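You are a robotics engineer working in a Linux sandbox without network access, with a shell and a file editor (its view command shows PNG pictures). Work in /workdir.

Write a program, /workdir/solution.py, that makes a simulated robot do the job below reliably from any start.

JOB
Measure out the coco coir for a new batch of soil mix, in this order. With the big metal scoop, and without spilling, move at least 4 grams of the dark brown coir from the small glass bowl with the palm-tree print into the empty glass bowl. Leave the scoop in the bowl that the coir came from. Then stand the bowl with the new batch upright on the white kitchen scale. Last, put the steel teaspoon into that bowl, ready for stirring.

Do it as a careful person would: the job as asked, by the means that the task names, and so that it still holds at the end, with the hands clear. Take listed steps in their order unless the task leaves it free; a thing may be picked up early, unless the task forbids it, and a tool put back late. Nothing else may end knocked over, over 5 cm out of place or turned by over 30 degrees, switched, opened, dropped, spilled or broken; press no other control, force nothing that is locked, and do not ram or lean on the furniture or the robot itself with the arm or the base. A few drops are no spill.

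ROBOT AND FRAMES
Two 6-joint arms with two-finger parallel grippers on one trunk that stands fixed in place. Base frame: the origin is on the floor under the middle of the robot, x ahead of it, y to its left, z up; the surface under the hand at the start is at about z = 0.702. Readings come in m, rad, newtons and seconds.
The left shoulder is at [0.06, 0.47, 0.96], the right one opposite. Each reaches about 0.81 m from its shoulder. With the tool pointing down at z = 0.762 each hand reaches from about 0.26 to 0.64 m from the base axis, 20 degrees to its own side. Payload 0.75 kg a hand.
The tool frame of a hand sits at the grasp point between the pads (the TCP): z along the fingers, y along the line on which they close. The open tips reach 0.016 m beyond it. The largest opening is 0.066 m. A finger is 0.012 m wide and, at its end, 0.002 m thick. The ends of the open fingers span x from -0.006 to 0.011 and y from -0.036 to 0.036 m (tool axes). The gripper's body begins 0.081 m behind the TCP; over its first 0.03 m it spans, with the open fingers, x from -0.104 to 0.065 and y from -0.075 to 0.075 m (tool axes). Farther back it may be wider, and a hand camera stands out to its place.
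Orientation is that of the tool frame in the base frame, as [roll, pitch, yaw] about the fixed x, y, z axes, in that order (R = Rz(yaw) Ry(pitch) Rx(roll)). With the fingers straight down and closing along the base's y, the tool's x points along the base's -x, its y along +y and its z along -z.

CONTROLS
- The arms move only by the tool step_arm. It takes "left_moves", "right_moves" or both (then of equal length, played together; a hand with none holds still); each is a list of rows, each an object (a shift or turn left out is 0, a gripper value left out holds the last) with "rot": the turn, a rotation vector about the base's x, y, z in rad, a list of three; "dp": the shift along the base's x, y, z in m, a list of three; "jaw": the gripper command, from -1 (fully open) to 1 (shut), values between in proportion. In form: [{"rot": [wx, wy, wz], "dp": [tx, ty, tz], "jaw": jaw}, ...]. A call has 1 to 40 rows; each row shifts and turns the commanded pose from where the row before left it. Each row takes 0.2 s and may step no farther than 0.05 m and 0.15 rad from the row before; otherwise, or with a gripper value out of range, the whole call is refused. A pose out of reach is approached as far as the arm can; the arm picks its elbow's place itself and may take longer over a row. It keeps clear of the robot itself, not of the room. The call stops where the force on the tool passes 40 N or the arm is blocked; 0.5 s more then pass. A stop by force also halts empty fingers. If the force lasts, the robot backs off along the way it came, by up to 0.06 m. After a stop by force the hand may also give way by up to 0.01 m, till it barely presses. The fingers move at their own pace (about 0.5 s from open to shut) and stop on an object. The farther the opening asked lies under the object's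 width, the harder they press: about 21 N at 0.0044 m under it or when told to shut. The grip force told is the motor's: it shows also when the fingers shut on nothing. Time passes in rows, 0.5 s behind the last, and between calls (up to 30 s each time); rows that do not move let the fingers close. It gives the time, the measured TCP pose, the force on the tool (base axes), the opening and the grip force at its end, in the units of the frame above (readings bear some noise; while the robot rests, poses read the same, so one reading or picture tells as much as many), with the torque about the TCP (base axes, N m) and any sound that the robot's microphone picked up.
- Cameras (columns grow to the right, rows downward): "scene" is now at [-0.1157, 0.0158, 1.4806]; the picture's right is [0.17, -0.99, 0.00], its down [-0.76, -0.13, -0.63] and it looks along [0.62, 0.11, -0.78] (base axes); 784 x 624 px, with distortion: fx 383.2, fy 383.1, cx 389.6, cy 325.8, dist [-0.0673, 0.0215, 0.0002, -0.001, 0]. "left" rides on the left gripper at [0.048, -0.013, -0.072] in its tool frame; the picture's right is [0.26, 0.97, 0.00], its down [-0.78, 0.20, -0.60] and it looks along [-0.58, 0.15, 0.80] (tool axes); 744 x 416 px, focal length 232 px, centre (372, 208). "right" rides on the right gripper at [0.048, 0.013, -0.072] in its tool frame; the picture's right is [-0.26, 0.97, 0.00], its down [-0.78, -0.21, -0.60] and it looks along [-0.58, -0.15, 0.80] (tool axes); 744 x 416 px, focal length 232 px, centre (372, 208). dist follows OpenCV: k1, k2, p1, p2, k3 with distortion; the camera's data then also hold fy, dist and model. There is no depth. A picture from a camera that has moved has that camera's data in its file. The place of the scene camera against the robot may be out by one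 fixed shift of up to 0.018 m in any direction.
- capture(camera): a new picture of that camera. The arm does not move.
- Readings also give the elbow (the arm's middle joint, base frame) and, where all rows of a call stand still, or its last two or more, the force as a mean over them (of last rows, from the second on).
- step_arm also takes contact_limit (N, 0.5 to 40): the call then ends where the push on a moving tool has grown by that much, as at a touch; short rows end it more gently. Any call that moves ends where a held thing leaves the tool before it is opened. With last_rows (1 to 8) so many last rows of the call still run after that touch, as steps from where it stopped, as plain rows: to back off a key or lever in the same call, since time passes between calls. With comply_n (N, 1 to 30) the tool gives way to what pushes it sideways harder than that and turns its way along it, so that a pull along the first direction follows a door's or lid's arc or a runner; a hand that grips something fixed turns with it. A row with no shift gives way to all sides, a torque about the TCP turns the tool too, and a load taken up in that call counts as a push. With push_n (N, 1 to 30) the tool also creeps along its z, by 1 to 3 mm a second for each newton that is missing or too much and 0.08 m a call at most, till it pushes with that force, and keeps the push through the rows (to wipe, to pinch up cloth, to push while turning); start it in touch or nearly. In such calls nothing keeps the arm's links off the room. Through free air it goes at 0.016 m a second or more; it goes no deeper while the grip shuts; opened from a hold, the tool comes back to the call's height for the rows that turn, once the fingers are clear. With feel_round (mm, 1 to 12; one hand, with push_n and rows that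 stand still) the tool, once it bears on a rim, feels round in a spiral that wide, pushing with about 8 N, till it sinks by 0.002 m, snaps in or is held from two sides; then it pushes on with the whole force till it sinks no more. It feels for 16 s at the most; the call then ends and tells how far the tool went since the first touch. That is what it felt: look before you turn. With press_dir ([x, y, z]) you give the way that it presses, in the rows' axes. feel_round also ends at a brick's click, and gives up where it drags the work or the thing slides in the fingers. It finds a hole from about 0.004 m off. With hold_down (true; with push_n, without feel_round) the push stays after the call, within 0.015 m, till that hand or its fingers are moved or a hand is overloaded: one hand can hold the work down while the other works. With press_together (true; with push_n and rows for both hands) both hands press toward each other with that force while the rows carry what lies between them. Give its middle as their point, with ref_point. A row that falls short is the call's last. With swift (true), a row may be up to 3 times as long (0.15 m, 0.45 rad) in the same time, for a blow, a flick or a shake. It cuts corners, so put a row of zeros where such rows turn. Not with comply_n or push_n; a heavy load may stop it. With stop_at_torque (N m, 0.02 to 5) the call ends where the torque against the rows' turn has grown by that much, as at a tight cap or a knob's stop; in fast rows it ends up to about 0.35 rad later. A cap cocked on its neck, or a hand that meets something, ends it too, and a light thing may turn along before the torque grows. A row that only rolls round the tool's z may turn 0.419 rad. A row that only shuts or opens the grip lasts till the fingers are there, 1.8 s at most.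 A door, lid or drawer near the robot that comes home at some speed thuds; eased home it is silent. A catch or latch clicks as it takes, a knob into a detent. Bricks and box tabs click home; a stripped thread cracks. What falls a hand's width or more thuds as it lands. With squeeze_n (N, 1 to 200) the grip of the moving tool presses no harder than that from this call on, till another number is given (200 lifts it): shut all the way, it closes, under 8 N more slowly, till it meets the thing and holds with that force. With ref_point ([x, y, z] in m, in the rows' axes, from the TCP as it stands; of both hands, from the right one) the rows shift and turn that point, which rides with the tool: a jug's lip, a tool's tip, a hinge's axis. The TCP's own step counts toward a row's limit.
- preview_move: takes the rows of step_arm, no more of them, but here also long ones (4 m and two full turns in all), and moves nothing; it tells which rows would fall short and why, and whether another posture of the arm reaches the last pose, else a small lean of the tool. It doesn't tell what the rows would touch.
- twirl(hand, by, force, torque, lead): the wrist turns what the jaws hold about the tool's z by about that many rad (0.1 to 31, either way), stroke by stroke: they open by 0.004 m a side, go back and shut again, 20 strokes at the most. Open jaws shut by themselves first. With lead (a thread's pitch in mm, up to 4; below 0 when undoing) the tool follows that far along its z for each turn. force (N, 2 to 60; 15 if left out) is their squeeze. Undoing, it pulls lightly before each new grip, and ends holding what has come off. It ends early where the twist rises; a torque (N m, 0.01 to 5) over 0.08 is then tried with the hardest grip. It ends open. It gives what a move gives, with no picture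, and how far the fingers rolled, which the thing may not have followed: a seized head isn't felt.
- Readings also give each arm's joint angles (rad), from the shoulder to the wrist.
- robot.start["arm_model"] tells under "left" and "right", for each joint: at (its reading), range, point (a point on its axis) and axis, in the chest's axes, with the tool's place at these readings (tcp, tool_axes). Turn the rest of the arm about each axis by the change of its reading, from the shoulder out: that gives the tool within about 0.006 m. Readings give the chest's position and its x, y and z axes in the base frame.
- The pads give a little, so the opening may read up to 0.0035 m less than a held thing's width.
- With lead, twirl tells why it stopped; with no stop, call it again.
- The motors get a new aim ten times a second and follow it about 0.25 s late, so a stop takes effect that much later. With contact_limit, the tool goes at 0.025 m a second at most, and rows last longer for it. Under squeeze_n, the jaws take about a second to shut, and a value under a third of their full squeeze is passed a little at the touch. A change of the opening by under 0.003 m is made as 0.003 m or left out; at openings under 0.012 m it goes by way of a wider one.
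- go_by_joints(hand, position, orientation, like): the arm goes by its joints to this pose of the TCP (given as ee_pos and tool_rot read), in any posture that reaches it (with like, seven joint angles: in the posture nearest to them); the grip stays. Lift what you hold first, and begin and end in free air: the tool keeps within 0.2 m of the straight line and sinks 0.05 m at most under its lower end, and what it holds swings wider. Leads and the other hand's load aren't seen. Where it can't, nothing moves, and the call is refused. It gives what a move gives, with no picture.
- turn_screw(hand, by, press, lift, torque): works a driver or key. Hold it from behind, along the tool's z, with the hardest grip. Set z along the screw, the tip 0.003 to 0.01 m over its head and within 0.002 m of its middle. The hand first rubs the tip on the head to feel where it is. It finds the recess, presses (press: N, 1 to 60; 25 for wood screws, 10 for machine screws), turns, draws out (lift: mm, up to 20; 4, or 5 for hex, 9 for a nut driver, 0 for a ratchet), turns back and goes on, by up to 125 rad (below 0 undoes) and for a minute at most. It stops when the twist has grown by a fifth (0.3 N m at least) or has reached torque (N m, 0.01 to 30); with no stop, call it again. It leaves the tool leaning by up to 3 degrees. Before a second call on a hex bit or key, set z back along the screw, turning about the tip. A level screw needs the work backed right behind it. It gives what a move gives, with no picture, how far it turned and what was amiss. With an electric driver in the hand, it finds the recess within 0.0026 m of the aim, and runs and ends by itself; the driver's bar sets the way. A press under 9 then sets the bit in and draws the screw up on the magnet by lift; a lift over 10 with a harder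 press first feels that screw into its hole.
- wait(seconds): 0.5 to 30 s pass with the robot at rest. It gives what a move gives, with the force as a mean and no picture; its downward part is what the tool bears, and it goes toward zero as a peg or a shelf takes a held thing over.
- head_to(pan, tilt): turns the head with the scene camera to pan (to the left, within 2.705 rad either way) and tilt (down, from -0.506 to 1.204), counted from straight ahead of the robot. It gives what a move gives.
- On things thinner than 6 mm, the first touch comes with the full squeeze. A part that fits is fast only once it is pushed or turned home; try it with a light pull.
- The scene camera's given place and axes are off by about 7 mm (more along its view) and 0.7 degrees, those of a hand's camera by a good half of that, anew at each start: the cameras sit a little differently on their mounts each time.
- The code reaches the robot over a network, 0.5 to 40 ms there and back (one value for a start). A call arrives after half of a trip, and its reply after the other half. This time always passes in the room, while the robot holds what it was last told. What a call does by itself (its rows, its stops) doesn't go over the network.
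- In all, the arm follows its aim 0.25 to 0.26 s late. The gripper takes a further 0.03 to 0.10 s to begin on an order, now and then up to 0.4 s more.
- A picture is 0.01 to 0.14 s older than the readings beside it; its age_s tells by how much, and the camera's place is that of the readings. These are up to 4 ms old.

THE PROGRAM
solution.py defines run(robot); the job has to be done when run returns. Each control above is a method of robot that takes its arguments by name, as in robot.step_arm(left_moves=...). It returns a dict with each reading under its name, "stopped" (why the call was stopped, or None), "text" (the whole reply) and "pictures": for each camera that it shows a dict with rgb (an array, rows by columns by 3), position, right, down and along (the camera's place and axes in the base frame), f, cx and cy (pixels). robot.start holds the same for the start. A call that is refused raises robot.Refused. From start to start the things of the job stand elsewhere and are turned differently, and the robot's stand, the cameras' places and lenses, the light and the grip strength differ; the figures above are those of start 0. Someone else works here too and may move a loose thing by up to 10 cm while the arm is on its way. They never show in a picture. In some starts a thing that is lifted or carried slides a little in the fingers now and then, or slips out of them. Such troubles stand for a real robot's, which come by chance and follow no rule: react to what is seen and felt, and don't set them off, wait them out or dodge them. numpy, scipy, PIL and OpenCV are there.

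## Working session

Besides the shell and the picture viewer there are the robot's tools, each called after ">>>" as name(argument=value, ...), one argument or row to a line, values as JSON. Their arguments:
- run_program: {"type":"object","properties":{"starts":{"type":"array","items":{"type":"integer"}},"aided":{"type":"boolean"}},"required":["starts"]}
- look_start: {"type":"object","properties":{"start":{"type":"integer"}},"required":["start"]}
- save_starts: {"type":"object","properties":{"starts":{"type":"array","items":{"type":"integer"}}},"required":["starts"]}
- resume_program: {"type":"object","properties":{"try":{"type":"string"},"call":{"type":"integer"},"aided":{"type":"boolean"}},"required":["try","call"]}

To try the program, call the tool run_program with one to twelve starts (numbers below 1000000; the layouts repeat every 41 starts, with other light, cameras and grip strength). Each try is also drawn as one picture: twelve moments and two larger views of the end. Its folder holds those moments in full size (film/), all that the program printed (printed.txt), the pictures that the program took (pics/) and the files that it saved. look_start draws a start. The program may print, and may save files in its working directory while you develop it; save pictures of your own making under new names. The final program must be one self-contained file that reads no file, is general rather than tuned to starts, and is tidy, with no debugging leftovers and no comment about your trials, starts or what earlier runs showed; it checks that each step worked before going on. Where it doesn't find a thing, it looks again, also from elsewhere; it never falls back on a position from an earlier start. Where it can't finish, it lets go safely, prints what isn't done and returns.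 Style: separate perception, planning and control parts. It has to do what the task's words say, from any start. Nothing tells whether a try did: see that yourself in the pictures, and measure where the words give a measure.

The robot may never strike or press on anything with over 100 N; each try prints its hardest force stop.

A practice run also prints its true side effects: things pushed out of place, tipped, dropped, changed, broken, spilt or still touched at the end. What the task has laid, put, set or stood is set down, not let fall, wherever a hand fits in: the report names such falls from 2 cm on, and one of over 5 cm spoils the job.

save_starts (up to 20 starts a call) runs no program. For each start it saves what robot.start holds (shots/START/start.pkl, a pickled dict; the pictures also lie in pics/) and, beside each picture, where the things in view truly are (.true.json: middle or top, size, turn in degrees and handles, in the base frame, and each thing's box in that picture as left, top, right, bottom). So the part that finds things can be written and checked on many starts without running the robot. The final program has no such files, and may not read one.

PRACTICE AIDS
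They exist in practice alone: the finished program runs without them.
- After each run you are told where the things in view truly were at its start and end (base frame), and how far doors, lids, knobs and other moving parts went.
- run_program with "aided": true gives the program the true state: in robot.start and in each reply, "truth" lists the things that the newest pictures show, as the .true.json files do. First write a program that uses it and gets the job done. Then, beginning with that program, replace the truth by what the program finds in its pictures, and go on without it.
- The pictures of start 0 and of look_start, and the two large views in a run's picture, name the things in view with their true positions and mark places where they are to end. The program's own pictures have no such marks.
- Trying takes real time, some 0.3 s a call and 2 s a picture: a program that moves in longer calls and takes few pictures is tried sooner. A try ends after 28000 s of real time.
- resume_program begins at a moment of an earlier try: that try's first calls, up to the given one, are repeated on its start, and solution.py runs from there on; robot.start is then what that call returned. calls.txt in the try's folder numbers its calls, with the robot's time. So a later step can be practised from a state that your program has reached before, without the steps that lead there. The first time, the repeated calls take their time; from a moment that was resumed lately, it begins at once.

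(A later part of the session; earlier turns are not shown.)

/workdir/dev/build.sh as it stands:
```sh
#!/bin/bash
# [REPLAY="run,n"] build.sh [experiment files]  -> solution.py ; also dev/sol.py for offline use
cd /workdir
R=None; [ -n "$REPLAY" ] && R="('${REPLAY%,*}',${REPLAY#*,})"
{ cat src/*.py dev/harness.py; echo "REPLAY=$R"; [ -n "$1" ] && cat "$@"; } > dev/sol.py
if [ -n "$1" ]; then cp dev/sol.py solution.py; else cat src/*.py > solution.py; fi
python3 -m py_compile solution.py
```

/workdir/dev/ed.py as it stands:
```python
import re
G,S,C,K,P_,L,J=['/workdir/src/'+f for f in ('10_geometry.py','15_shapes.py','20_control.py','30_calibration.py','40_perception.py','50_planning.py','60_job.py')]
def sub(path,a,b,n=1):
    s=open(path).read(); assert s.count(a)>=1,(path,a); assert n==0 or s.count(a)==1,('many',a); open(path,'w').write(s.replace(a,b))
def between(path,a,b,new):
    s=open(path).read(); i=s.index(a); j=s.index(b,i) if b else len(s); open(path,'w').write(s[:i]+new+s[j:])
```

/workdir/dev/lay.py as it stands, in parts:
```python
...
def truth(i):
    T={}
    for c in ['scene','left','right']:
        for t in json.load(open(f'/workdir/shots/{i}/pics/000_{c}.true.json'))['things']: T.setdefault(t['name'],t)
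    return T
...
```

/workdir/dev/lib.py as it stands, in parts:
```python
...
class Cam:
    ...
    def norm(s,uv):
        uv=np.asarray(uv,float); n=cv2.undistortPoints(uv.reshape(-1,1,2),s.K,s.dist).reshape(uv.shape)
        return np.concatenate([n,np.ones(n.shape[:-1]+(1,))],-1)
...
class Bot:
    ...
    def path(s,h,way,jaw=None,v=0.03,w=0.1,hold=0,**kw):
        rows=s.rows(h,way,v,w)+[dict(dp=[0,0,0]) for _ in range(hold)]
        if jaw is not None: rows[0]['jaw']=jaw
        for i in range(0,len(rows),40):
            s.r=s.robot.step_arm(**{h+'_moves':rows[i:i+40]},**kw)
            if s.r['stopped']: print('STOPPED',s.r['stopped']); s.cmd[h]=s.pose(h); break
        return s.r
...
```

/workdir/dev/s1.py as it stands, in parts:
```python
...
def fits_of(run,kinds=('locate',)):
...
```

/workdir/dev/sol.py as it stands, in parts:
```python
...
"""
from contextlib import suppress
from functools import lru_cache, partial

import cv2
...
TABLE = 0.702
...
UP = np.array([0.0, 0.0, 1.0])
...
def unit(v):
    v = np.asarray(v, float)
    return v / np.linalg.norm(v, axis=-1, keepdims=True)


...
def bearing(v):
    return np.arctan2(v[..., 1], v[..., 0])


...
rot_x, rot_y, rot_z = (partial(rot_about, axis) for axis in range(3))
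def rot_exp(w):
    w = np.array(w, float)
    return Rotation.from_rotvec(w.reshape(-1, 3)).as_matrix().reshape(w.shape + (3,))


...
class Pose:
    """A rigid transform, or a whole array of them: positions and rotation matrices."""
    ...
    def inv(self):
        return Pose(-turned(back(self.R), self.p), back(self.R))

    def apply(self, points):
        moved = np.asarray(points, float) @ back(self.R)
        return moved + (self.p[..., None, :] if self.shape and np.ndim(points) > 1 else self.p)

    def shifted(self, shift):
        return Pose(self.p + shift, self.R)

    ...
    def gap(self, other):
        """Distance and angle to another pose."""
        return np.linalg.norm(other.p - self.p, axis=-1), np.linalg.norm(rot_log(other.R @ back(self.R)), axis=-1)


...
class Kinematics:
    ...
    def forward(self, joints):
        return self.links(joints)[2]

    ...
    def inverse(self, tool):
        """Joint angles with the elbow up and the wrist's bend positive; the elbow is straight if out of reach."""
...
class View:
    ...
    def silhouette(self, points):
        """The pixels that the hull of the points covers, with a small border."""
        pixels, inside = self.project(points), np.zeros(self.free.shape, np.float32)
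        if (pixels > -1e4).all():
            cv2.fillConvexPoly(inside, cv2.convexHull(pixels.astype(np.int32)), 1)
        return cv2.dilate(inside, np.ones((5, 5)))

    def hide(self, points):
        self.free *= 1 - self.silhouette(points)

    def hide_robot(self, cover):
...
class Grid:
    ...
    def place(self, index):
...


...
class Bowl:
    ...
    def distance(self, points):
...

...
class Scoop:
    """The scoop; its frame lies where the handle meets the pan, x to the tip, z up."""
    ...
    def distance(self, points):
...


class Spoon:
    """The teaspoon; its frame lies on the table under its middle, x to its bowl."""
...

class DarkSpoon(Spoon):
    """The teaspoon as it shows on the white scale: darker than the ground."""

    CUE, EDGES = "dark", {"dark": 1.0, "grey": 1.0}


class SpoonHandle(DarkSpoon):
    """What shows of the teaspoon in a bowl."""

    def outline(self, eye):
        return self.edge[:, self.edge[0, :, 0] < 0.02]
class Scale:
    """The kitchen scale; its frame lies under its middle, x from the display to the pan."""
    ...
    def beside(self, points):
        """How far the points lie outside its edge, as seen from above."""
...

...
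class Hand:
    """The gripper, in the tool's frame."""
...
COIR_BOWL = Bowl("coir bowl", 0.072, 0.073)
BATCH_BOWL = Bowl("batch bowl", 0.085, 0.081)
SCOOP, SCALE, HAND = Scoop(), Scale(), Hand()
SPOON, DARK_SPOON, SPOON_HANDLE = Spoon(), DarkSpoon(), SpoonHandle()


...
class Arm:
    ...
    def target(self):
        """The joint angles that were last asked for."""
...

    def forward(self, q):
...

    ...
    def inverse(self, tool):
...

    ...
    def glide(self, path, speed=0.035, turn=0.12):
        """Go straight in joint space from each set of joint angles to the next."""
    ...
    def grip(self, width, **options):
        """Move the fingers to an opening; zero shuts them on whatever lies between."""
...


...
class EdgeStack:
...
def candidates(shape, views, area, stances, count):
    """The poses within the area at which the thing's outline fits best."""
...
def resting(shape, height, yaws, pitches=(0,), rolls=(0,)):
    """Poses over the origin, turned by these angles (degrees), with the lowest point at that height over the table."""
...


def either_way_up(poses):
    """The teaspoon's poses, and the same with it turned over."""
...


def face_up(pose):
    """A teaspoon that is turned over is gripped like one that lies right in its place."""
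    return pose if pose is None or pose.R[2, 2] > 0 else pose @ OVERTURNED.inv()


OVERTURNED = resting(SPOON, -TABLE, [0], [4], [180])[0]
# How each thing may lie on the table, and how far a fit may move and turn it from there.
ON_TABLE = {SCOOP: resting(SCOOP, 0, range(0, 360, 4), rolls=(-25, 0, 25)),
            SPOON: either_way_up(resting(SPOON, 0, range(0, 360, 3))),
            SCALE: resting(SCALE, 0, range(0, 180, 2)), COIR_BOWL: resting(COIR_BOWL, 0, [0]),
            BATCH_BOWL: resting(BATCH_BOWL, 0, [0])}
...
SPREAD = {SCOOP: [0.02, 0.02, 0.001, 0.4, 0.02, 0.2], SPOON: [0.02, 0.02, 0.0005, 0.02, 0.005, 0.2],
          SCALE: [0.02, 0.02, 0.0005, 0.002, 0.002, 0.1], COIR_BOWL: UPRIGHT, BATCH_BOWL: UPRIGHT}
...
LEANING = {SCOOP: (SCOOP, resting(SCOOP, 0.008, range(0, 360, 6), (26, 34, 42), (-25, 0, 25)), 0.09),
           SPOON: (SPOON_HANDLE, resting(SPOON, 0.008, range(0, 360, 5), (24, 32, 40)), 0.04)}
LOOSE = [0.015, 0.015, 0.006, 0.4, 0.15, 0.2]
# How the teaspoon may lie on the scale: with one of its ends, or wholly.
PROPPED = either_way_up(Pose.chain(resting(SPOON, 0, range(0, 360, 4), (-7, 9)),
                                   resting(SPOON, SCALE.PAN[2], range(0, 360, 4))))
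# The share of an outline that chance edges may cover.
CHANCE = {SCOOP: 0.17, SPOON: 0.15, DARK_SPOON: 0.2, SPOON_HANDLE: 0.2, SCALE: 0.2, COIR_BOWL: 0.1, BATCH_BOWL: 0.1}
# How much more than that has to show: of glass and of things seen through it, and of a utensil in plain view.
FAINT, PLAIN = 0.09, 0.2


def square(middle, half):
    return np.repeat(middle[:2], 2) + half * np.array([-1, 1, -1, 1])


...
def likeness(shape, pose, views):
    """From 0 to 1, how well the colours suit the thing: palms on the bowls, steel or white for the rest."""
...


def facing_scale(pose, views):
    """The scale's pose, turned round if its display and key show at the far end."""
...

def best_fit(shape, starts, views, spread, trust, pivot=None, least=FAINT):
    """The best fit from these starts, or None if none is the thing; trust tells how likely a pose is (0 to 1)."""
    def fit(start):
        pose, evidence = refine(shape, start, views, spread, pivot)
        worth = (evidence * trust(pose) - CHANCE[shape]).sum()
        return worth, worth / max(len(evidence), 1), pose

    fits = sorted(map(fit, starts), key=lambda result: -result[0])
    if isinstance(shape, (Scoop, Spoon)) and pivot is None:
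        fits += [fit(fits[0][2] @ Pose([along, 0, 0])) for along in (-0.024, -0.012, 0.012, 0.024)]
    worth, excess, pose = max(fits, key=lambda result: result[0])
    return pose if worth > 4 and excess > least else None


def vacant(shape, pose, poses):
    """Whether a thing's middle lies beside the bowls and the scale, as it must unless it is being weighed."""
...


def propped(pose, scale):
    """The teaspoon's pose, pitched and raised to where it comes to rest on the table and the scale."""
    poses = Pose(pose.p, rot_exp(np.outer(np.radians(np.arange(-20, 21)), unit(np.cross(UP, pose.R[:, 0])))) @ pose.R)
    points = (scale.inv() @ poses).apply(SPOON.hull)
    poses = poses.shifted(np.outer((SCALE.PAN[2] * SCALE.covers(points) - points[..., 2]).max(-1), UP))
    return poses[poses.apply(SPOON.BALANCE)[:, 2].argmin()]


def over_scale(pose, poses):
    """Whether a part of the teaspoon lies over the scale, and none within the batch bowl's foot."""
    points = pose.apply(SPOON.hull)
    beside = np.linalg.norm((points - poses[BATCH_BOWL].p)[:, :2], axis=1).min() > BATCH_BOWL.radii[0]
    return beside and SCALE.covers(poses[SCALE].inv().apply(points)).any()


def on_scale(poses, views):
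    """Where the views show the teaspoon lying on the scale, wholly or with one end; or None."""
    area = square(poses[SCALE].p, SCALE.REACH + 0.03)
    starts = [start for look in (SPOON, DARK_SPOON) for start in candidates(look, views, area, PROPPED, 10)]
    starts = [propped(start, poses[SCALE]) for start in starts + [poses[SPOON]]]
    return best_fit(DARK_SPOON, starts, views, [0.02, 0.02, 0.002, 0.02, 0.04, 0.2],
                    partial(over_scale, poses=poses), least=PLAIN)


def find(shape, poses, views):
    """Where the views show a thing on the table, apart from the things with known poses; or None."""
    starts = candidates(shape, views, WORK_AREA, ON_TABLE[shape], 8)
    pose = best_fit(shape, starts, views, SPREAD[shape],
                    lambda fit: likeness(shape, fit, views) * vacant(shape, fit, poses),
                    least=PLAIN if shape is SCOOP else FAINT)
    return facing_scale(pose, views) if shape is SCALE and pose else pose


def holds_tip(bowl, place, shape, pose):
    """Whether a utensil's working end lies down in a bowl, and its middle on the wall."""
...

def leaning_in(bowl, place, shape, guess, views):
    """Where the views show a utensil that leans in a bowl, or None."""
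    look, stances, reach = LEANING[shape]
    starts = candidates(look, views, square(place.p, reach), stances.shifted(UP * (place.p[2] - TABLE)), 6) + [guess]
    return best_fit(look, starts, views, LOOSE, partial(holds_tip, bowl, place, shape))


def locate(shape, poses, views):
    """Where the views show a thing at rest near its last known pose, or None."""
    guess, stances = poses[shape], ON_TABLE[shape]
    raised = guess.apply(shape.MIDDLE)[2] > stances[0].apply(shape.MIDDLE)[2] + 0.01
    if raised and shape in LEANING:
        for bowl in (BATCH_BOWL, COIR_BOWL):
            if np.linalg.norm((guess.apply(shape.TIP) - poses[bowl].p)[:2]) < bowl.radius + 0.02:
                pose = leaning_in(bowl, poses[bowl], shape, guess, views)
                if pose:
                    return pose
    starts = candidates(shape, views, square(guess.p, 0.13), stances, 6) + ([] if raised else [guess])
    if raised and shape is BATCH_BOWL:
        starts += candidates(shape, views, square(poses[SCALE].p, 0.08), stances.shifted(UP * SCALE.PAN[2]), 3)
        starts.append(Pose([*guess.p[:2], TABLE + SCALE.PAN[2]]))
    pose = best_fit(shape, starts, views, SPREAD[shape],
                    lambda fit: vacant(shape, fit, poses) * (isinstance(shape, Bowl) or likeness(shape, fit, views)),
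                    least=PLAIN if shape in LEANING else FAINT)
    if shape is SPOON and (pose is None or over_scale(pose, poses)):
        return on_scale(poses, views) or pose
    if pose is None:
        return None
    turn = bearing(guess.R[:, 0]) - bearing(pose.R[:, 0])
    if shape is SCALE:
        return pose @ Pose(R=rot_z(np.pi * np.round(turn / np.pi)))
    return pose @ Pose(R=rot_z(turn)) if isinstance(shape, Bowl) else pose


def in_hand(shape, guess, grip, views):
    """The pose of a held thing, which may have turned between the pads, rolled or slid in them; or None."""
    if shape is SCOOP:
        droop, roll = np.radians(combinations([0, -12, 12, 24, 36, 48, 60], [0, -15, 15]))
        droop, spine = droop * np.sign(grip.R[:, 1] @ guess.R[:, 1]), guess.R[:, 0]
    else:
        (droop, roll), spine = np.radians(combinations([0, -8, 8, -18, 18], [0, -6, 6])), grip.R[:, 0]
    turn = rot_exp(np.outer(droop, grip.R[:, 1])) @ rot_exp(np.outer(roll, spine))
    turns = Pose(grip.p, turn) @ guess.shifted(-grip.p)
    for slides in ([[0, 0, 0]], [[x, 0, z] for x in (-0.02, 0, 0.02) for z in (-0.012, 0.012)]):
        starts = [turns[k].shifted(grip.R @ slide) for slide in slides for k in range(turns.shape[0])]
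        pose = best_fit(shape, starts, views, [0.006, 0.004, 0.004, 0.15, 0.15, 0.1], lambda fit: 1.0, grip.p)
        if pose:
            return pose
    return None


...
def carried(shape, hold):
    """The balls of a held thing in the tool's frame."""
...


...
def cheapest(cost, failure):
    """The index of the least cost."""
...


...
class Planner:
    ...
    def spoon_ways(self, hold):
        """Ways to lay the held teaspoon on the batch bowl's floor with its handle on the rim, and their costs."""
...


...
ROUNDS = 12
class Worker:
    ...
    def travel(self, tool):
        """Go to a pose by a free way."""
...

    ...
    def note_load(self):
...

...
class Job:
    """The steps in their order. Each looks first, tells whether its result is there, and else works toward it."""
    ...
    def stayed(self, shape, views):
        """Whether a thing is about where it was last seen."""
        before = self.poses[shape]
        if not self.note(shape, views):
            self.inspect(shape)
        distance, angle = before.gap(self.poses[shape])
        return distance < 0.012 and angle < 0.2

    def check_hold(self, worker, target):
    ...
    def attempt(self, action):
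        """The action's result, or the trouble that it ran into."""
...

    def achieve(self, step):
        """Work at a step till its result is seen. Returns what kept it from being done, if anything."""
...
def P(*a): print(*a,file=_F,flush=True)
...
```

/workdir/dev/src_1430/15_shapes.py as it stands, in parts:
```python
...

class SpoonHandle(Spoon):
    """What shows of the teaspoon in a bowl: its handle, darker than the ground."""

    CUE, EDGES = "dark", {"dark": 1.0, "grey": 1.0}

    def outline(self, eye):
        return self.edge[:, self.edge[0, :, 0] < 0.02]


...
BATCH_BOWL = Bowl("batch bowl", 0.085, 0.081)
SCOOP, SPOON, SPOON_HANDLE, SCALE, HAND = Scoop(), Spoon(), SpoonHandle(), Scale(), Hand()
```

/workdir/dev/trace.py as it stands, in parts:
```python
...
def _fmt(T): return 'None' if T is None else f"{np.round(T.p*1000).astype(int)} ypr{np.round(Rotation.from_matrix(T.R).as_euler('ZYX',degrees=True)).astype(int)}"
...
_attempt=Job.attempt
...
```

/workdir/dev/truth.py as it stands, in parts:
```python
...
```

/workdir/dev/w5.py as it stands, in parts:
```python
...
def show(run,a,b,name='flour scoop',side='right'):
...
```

View /workdir/view/a.png

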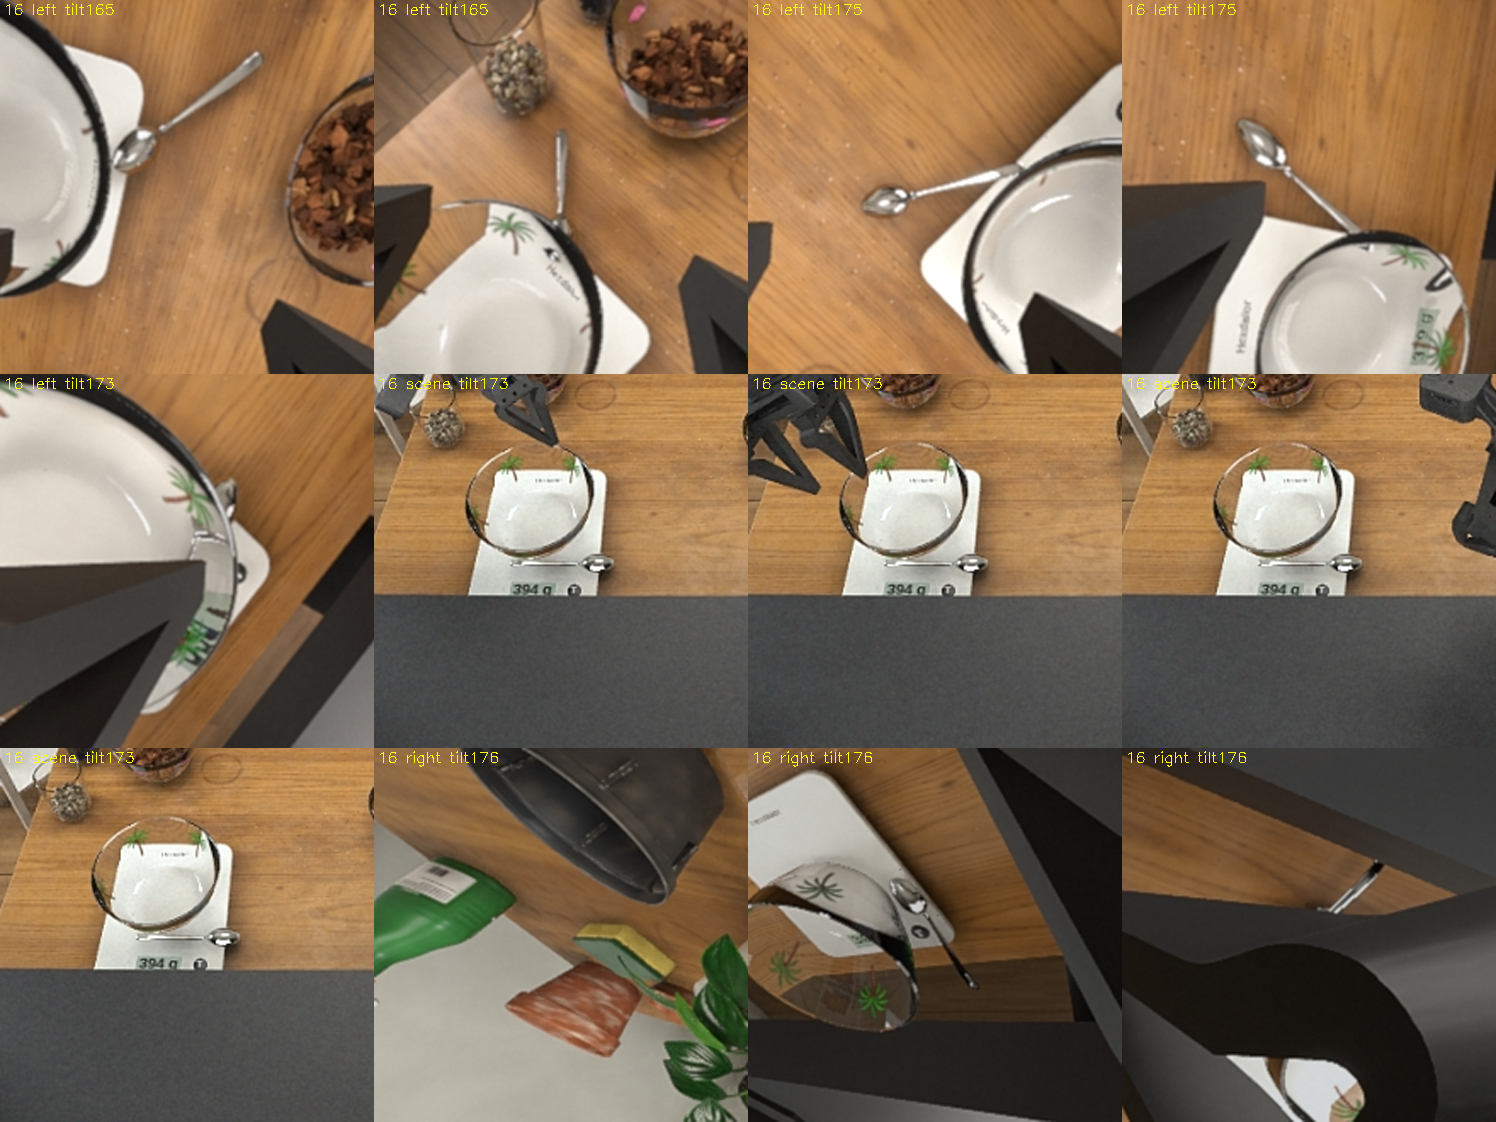

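```bash
cd /workdir/dev; export OMP_NUM_THREADS=1 OPENBLAS_NUM_THREADS=1; python3 - <<'E'
from ed import *
sub(S,'''class DarkSpoon(Spoon):
    """The teaspoon as it shows on the white scale: darker than the ground."""

    CUE, EDGES = "dark", {"dark": 1.0, "grey": 1.0}


class SpoonHandle(DarkSpoon):
    """What shows of the teaspoon in a bowl."""

''','''class SpoonHandle(Spoon):
    """What shows of the teaspoon in a bowl: its handle, darker than the ground."""

    CUE, EDGES = "dark", {"dark": 1.0, "grey": 1.0}

''')
sub(S,'''SCOOP, SCALE, HAND = Scoop(), Scale(), Hand()
SPOON, DARK_SPOON, SPOON_HANDLE = Spoon(), DarkSpoon(), SpoonHandle()
''','''SCOOP, SPOON, SPOON_HANDLE, SCALE, HAND = Scoop(), Spoon(), SpoonHandle(), Scale(), Hand()
''')
sub(P_,' DARK_SPOON: 0.2,','')
sub(G,'from contextlib import suppress\n','from contextlib import suppress\nfrom copy import copy\n')
sub(G,'''        self.free *= 1 - self.silhouette(points)
''','''        self.free = self.free * (1 - self.silhouette(points))
''')
between(P_,'def face_up','OVERTURNED = ','''def face_up(pose):
    """A teaspoon that is turned over or rolled is gripped like one that lies right in its place."""
    pose = pose if pose.R[2, 2] > 0 else pose @ OVERTURNED.inv()
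    return pose @ Pose(SPOON.MIDDLE, rot_x(-np.arctan2(*pose.R[2, 1:]))) @ Pose(-SPOON.MIDDLE)


''')
between(P_,'# How the teaspoon may lie on the scale','# The share of an outline','''# How the teaspoon may lie beside the scale or with one end on it.
PROPPED = either_way_up(resting(SPOON, 0, range(0, 360, 4), (-7, 0, 9)))
''')
between(P_,'def propped','def find(shape','''def propped(pose, scale):
    """The teaspoon's pose, pitched and raised to where it comes to rest on the table and the scale."""
    across = unit(np.cross(UP, pose.R[:, 0]))
    poses = Pose(pose.p, rot_exp(np.outer(np.radians(np.arange(-20, 21)), across)) @ pose.R)
    points = (scale.inv() @ poses).apply(SPOON.hull)
    ground = SCALE.PAN[2] * (SCALE.beside(points) < -OVERLAP)
    poses = poses.shifted(np.outer((ground - points[..., 2]).max(-1), UP))
    return poses[poses.apply(SPOON.BALANCE)[:, 2].argmin()]


def by_scale(poses, views):
    """Where the views show the teaspoon beside the scale or with one end on it, by its part over the wood; or None."""
    scale, views = poses[SCALE], [copy(view) for view in views]
    for view in views:
        for shape in (SCALE, BATCH_BOWL):
            view.hide(poses[shape].apply(1.03 * shape.hull))
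    guesses = either_way_up(poses[SPOON])
    starts = candidates(SPOON, views, square(scale.p, SCALE.REACH + 0.04), PROPPED, 6) + [guesses[0], guesses[1]]

    def trust(fit):
        return likeness(SPOON, fit, views) * (SCALE.beside(scale.inv().apply(fit.p)) > -0.015)

    return best_fit(SPOON, [propped(start, scale) for start in starts], views, [0.02, 0.02, 0.002, 0.02, 0.04, 0.2],
                    trust, least=PLAIN)


''')
sub(P_,'''FAINT, PLAIN = 0.09, 0.2
''','''FAINT, PLAIN = 0.09, 0.2
# How far a thing has to reach over the scale's edge to rest on it.
OVERLAP = 0.003
''')
sub(P_,'''    return facing_scale(pose, views) if shape is SCALE and pose else pose
''','''    if pose and shape is SCALE:
        return facing_scale(pose, views)
    return face_up(pose) if pose and shape is SPOON else pose
''')
between(P_,'def leaning_in','def in_hand','''def leaning_in(bowl, place, shape, guess, views):
    """Where the views show a utensil that leans in a bowl, or None."""
    look, stances, reach = LEANING[shape]
    starts = candidates(look, views, square(place.p, reach), stances.shifted(UP * (place.p[2] - TABLE)), 6) + [guess]
    return best_fit(look, starts, views, LOOSE, partial(holds_tip, bowl, place, shape))


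def near_guess(shape, poses, views):
    """The best fit near a thing's last known pose: in a bowl or on the scale if it was raised, else on the table."""
    guess, stances = poses[shape], ON_TABLE[shape]
    raised = guess.apply(shape.MIDDLE)[2] > stances[0].apply(shape.MIDDLE)[2] + 0.01
    if raised and shape in LEANING:
        for bowl in (BATCH_BOWL, COIR_BOWL):
            if np.linalg.norm((guess.apply(shape.TIP) - poses[bowl].p)[:2]) < bowl.radius + 0.02:
                pose = leaning_in(bowl, poses[bowl], shape, guess, views)
                if pose:
                    return pose
    starts = candidates(shape, views, square(guess.p, 0.13), stances, 6)
    if not raised:
        starts += [guess, guess @ OVERTURNED] if shape is SPOON else [guess]
    elif shape is BATCH_BOWL:
        starts += candidates(shape, views, square(poses[SCALE].p, 0.08), stances.shifted(UP * SCALE.PAN[2]), 3)
        starts.append(Pose([*guess.p[:2], TABLE + SCALE.PAN[2]]))
    return best_fit(shape, starts, views, SPREAD[shape],
                    lambda fit: vacant(shape, fit, poses) * (isinstance(shape, Bowl) or likeness(shape, fit, views)),
                    least=PLAIN if shape in LEANING else FAINT)


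def locate(shape, poses, views):
    """Where the views show a thing at rest near its last known pose, or None."""
    pose = near_guess(shape, poses, views)
    if shape is SPOON:
        if pose is None or SCALE.distance((poses[SCALE].inv() @ pose).apply(SPOON.hull)).min() < -OVERLAP:
            pose = by_scale(poses, views) or pose
        return pose and face_up(pose)
    if pose is None or shape is SCOOP:
        return pose
    turn = bearing(poses[shape].R[:, 0]) - bearing(pose.R[:, 0])
    return pose @ Pose(R=rot_z(np.pi * np.round(turn / np.pi) if shape is SCALE else turn))


''')
sub(J,'''        distance, angle = before.gap(self.poses[shape])
        return distance < 0.012 and angle < 0.2
''','''        after = self.poses[shape]
        return before.gap(after)[0] < 0.012 and before.R[:, 0] @ after.R[:, 0] > np.cos(0.2)
''')
E
cd ..; dev/build.sh dev/truth.py dev/trace.py; cd dev; sed -i '/^class Part/,$d' s1.py; cat > s2.py <<'E'
# re-run the teaspoon's locate/find against the truth; prints the misses
import sys,time; sys.path.insert(0,'/workdir/dev')
from s1 import *
_b=sol.by_scale; used=[]
def b(*a):
    r=_b(*a); used.append('S' if r else 's'); return r
sol.by_scale=b
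for run in sys.argv[1:]:
    seen={}; line=[]; t0=time.process_time()
    for k,name,poses,views,t,res in fits_of(run,('locate','find')):
        if t is None: continue
        c=np.array(t['centre']); key=tuple(c.round(2)); seen[key]=seen.get(key,0)+1
        if seen[key]>7: continue
        used.clear(); r=getattr(sol,name)(SPOON,poses,views())
        if r is None: s='-'
        else:
            d=r.apply(SPOON.MIDDLE)-c; dy=(np.degrees(bearing(r.R[:,0]))-t['yaw']+180)%360-180
            s=f"{np.linalg.norm(d[:2])*1000:.0f}"+(f"/{dy:.0f}d" if abs(dy)>6 else '')+(f"/z{d[2]*1000:.0f}" if abs(d[2])>0.005 else '')
        if seen[key]==1: line.append(f"\n   #{k} z{c[2]} t{t['tilt']}:")
        line.append(('f' if name=='find' else '')+''.join(used)+s)
    print(run,f'{time.process_time()-t0:.0f}s',' '.join(line) if '036' in run or '037' in run else ' '.join(x for x in line if x[0]!='\n'),flush=True)
E
(python3 s2.py 036_start16 036_start25 036_start15 > /tmp/a.txt &  python3 s2.py 036_start20 036_start14 036_start1 > /tmp/b.txt; wait); cat /tmp/a.txt /tmp/b.txt
```

```text
Traceback (most recent call last):
  File "/workdir/dev/s2.py", line 14, in <module>
    used.clear(); r=getattr(sol,name)(SPOON,poses,views())
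                    ~~~~~~~~~~~~~~~~~^^^^^^^^^^^^^^^^^^^^^
  File "/workdir/dev/sol.py", line 2165, in g
    r=f(shape,*a); ids=[VIEWS.index(v) for v in views]
                        ~~~~~~~~~~~^^^
ValueError: <sol.View object at 0x7f7820eb0180> is not in list
Traceback (most recent call last):
  File "/workdir/dev/s2.py", line 14, in <module>
    used.clear(); r=getattr(sol,name)(SPOON,poses,views())
                    ~~~~~~~~~~~~~~~~~^^^^^^^^^^^^^^^^^^^^^
  File "/workdir/dev/sol.py", line 2165, in g
    r=f(shape,*a); ids=[VIEWS.index(v) for v in views]
                        ~~~~~~~~~~~^^^
ValueError: <sol.View object at 0x7f7d1d000180> is not in list
```

```bash
cd /workdir; export OMP_NUM_THREADS=1 OPENBLAS_NUM_THREADS=1; dev/build.sh; cd dev; (python3 s2.py 036_start16 036_start25 036_start15 > /tmp/a.txt &  python3 s2.py 036_start20 036_start14 036_start1 > /tmp/b.txt; wait); cat /tmp/a.txt /tmp/b.txt
```

```text
036_start16 29s 
   #4 z0.709 t0: f1 1 1 
   #21 z0.713 t165: S8 S5 S4/z5 S6 S3 S5 S7 
   #39 z0.764 t150: S215/-173d/z-56 S221/z-56 9/z-6 S212/-173d/z-56 s5/z-5 
   #48 z0.712 t175: 1 4 
   #53 z0.766 t147: s3/z-10 s6/z-9 S122/z-48 
   #58 z0.76 t29: 1 2 
   #62 z0.729 t173: s- s- s- s- S125/z-20 S125/z-20 130/-14d/z-18 
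   #77 z0.728 t176: S106/174d/z-20 S104/129d/z-18 S101/130d/z-18 S101/130d/z-18 s- f- s-
036_start25 8s 
   #4 z0.709 t0: f2 2 
   #16 z0.709 t0: 3 2 2 
   #20 z0.709 t0: 1 1 
   #24 z0.709 t13: 1 1 
   #27 z0.709 t18: 1 S2 2 2 2 1 S2
036_start15 14s 
   #4 z0.709 t0: f3 2 2 
   #17 z0.709 t13: 3 
   #19 z0.709 t13: 1 2 4 
   #24 z0.757 t156: s3/z-7 s4/z-8 
   #29 z0.764 t149: s4/z-6 S146/-77d/z-42 S211/-108d/z-55 
   #35 z0.764 t67: s- s- s- s- s- s- s-
036_start20 11s 
   #4 z0.709 t0: f4 3 4 
   #21 z0.71 t176: 4 4 S3 5 S2 f4 S4
036_start14 14s 
   #4 z0.709 t0: f6 5 4 
   #17 z0.709 t5: 7 9 
   #21 z0.709 t18: 5 2 
   #26 z0.759 t29: 5 5 4 5 8 
   #35 z0.71 t176: 6 S5 S5 S5 S5 f5 S6
036_start1 15s 
   #4 z0.709 t0: f11 12 11 
   #17 z0.709 t18: 9 10 
   #21 z0.759 t30: 8 6 4 10 8 9 26/z10 
   #44 z0.76 t31: 7/-6d 10 12 11 9 9 10 
   #56 z0.709 t0: 9 9 
   #59 z0.709 t18: 11 24 
   #64 z0.771 t43: 9 8 10 
   #70 z0.71 t176: 8 s- s- s- s- s- S4
```

```bash
cd /workdir/dev; export OMP_NUM_THREADS=1 OPENBLAS_NUM_THREADS=1; cat > s3.py <<'E'
import sys,time; sys.path.insert(0,'/workdir/dev')
from s1 import *
_r=sol.refine; last=[]
def r2(*a,**k):
    r=_r(*a,**k); last.append(r); return r
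sol.refine=r2
for run in sys.argv[1:]:
    seen={}; T=[];F=[]
    for k,name,poses,views,t,res in fits_of(run):
        if t is None or k<20: continue
        c=np.array(t['centre']); key=tuple(c.round(2)); seen[key]=seen.get(key,0)+1
        if seen[key]>7: continue
        last.clear(); r=sol.by_scale(poses,views())
        if r is None: continue
        e=[e for p,e in last if np.linalg.norm(p.p-r.p)<1e-9][0]; s=f"{(e-0.15).sum():.0f}/{len(e)}"
        if np.linalg.norm((r.p-c)[:2])<0.025: T.append(s)
        else: F.append(s+str((poses[SCALE].inv().apply(r.p)[:2]*1000).astype(int)))
    print(run,'TRUE',*T,'\n   FALSE',*F,flush=True)
E
(python3 s3.py 036_start16 036_start25 036_start15 > /tmp/a.txt &  python3 s3.py 036_start20 036_start14 036_start1 > /tmp/b.txt; wait); cat /tmp/a.txt /tmp/b.txt
```

```text
036_start16 TRUE 43/127 62/209 30/60 63/149 27/55 64/147 23/67 63/213 36/87 
   FALSE 14/39[-166  -86] 17/53[-166  -96] 17/58[-166  -79] 13/62[-137  -24] 6/19[-158  -99] 6/19[-158  -99] 21/88[-166 -117] 13/63[-173 -131] 13/47[-146    7] 14/47[-144    4] 13/53[-144    4]
036_start25 TRUE 104/267 43/102 51/173 27/106 66/233 33/124 70/221 69/221 36/98 49/174 29/117 
   FALSE
036_start15 TRUE 53/180 42/101 
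   FALSE 13/31[120  96] 13/27[201  73]
036_start20 TRUE 44/181 59/255 49/201 49/182 55/183 52/221 55/242 
   FALSE
036_start14 TRUE 43/151 25/66 44/154 50/175 52/171 32/100 31/146 40/156 39/156 
   FALSE
036_start1 TRUE 95/241 56/126 37/110 54/180 18/81 
   FALSE 9/42[-193 -117] 13/49[-159  -57]
```

```bash
cd /workdir/dev; export OMP_NUM_THREADS=1 OPENBLAS_NUM_THREADS=1; python3 - <<'E'
from ed import *
sub(P_,'''def best_fit(shape, starts, views, spread, trust, pivot=None, least=FAINT):
    """The best fit from these starts, or None if none is the thing; trust tells how likely a pose is (0 to 1)."""
''','''def best_fit(shape, starts, views, spread, trust, pivot=None, least=FAINT, enough=4):
    """The best fit from these starts, or None if too small a share or too few points of the outline show.

    Trust tells how likely a pose is (0 to 1).
    """
''')
sub(P_,'worth > 4 and','worth > enough and')
sub(P_,'''                    trust, least=PLAIN)
''','''                    trust, least=PLAIN, enough=22)
''')
sub(P_,'''    return best_fit(shape, starts, views, SPREAD[shape],
                    lambda fit: vacant(shape, fit, poses) * (isinstance(shape, Bowl) or likeness(shape, fit, views)),
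                    least=PLAIN if shape in LEANING else FAINT)
''','''    pose = best_fit(shape, starts, views, SPREAD[shape],
                    lambda fit: vacant(shape, fit, poses) * (isinstance(shape, Bowl) or likeness(shape, fit, views)),
                    least=PLAIN if shape in LEANING else FAINT)
    if shape is SPOON and (pose is None or SCALE.beside((poses[SCALE].inv() @ pose).apply(SPOON.hull)).min() < 0):
        return by_scale(poses, views) or pose
    return pose
''')
between(P_,'''    if shape is SPOON:
        if pose is None or SCALE.distance''','''    turn = bearing(poses[shape]''','''    if pose is None or shape is SCOOP:
        return pose
    if shape is SPOON:
        return face_up(pose)
''')
E
cd ..; dev/build.sh; cd dev; (python3 s2.py 036_start16 036_start25 036_start15 $(ls ../runs | grep "^034\|^030") > /tmp/a.txt &  python3 s2.py 036_start20 036_start14 036_start1 $(ls ../runs | grep "^033\|^032") > /tmp/b.txt; wait); cat /tmp/a.txt /tmp/b.txt | sed 's/_start/:/'
```

```text
036:16 24s 
   #4 z0.709 t0: f1 1 1 
   #21 z0.713 t165: S8 S5 S4/z5 S6 S3 S5 S7 
   #39 z0.764 t150: 1/z-7 2/z-7 9/z-6 4 5/z-5 
   #48 z0.712 t175: S2 S3 
   #53 z0.766 t147: 3/z-10 6/z-9 6/z-9 
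   #58 z0.76 t29: 1 2 
   #62 z0.729 t173: s- s- s- s- s- s- 130/-14d/z-18 
   #77 z0.728 t176: s- s- s- s- s- f- s-
036:25 8s 
   #4 z0.709 t0: f2 2 
   #16 z0.709 t0: 3 2 2 
   #20 z0.709 t0: 1 1 
   #24 z0.709 t13: 1 1 
   #27 z0.709 t18: 1 S2 2 2 2 1 S2
036:15 12s 
   #4 z0.709 t0: f3 2 2 
   #17 z0.709 t13: 3 
   #19 z0.709 t13: 1 2 4 
   #24 z0.757 t156: 3/z-7 4/z-8 
   #29 z0.764 t149: 4/z-6 3 5/z-5 
   #35 z0.764 t67: s- s- s- s- s- s- s-
030:4 5s f1 1 1 1 1 1 1 5/z-5
030:54 4s f2 3 3 3
030:58 7s f5 5 4 4 5 4 4 2 3 3 2 4 4 7
030:60 6s f7 5 6 3 2 3 3 3 3 11
030:61 4s f2 2 2 6
030:64 4s f6 6 8 7
030:65 4s f8 9 9 9 8 40/-38d/z6
030:66 5s f2 2 2 2 1 2 2 5
034:83 6s f11 12 10 10 7 10 5 10 9 9 8 10 9 9
034:85 4s f3 4 4 5 5 5
034:86 4s f1 0 1 4/6d/z-7
034:88 4s f5 5 5 6 5 3/16d
034:89 4s f4 2 3 3 4 5
034:90 3s f1 1 1 3
034:91 4s f4 3 3 4
034:92 4s f5 5 5 4
036:20 10s 
   #4 z0.709 t0: f4 3 4 
   #21 z0.71 t176: 4 4 S3 5 S2 f4 S4
036:14 13s 
   #4 z0.709 t0: f6 5 4 
   #17 z0.709 t5: 7 9 
   #21 z0.709 t18: 5 2 
   #26 z0.759 t29: 5 5 4 5 8 
   #35 z0.71 t176: 6 S5 S5 S5 S5 f5 S6
036:1 14s 
   #4 z0.709 t0: f11 12 11 
   #17 z0.709 t18: 9 10 
   #21 z0.759 t30: 8 6 4 10 8 9 26/z10 
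   #44 z0.76 t31: 7/-6d 10 12 11 9 9 10 
   #56 z0.709 t0: 9 9 
   #59 z0.709 t18: 11 24 
   #64 z0.771 t43: 9 8 10 
   #70 z0.71 t176: 8 s- s- s- s- s- s-
032:26 3s f9
032:27 4s f12 12 12 9 9 13
032:31 4s f7 7 7 15/-6d/z-11
032:32 4s f7 5 6 7/6d
032:35 4s f11 11 11 9 9 11/z-6
032:38 5s f4 5 5 5 5 5 3 5
032:39 4s f5 6 4 6 3 3/z-7
032:70 5s f8 8 8 7 6 4
033:101 5s f9 8 9 6 7 6 5 10/-7d/z-6
033:42 21s f11 f11 f11 f10 f11 f11 f11
033:43 4s f5 5 5 2
033:53 5s f8 7 8 8 8 6 6 7
033:59 4s f2 1 18/12d 2 2 2
033:67 4s f10 10 10 9 9 7/-10d
033:77 14s f1 f0 f0 f0 f0 1 1 4
033:78 3s f8 6 6 14
```

```bash
cd /workdir/dev; cat > drops.py <<'E'
# scenario: let the teaspoon fall on its way on purpose, and watch the recovery
def _drop_work(job):
    job.achieve(job.survey); job.achieve(job.weigh)
    rng=np.random.default_rng(int(job.poses[SPOON].p[0]*1e5)); todo=[0]; first=[]
    bring=Job.bring_spoon
    def dropping(s,w):
        if not todo[0]: return bring(s,w)
        ways,cost=w.plan.spoon_ways(w.hold); goal=w.arm.inverse(ways[cheapest(cost,'x')][0]@w.hold)
        if not first: first.append((w,w.arm.target()))
        if first[0][0] is w and w.origin.p[2]>0.735: w.travel(w.arm.forward(first[0][1]))
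        route=[w.arm.target()]+w.plan.route(goal,carried(SPOON,w.hold),(SPOON,))
        dense=np.concatenate([np.linspace(a,b,int(np.abs(a-b).max()/0.03)+2) for a,b in zip(route,route[1:])])
        k=int(len(dense)*rng.uniform(0.2,0.9)); w.arm.glide(list(dense[:k:4])+[dense[k]]); w.note_load()
        P('DROP',_fmt(s.poses[SPOON])); w.arm.grip(0.03); todo[0]=0; w.note_load()
    Job.bring_spoon=dropping
    _ins=Job.inspect
    def ins(s,shape):
        try: return _ins(s,shape)
        finally:
            t=s.rig.robot.truth.get('teaspoon')
            if t: P('   TRUE',t['centre'],t['yaw'],t['tilt'])
    Job.inspect=ins
    for k in range(DROPS):
        todo[0]=1; job.retakes[SPOON]=0
        if k: job.world.lost_at[SPOON]=job.poses[SPOON].shifted(UP*0.1)
        problem=job.achieve(job.add_spoon); t=job.rig.robot.truth['teaspoon']
        print('| round',k,'dropped' if not todo[0] else 'NOT dropped',problem,job.retakes[SPOON],t['centre'],t['tilt']); P('ROUND',k,problem)
        if problem or todo[0]: break
    for w in job.workers: job.attempt(w.park)
Job.work=_drop_work; DROPS=4; ROUNDS=10
Job.weigh=_weigh
def _att2(s,a):
    r=_attempt(s,a)
    if isinstance(r,Exception): P('   TROUBLE',s.rig.robot.n,r)
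    return r
Job.attempt=_att2
E
cd ..; dev/build.sh dev/truth.py dev/trace.py dev/drops.py
```

```text
(no output)
```

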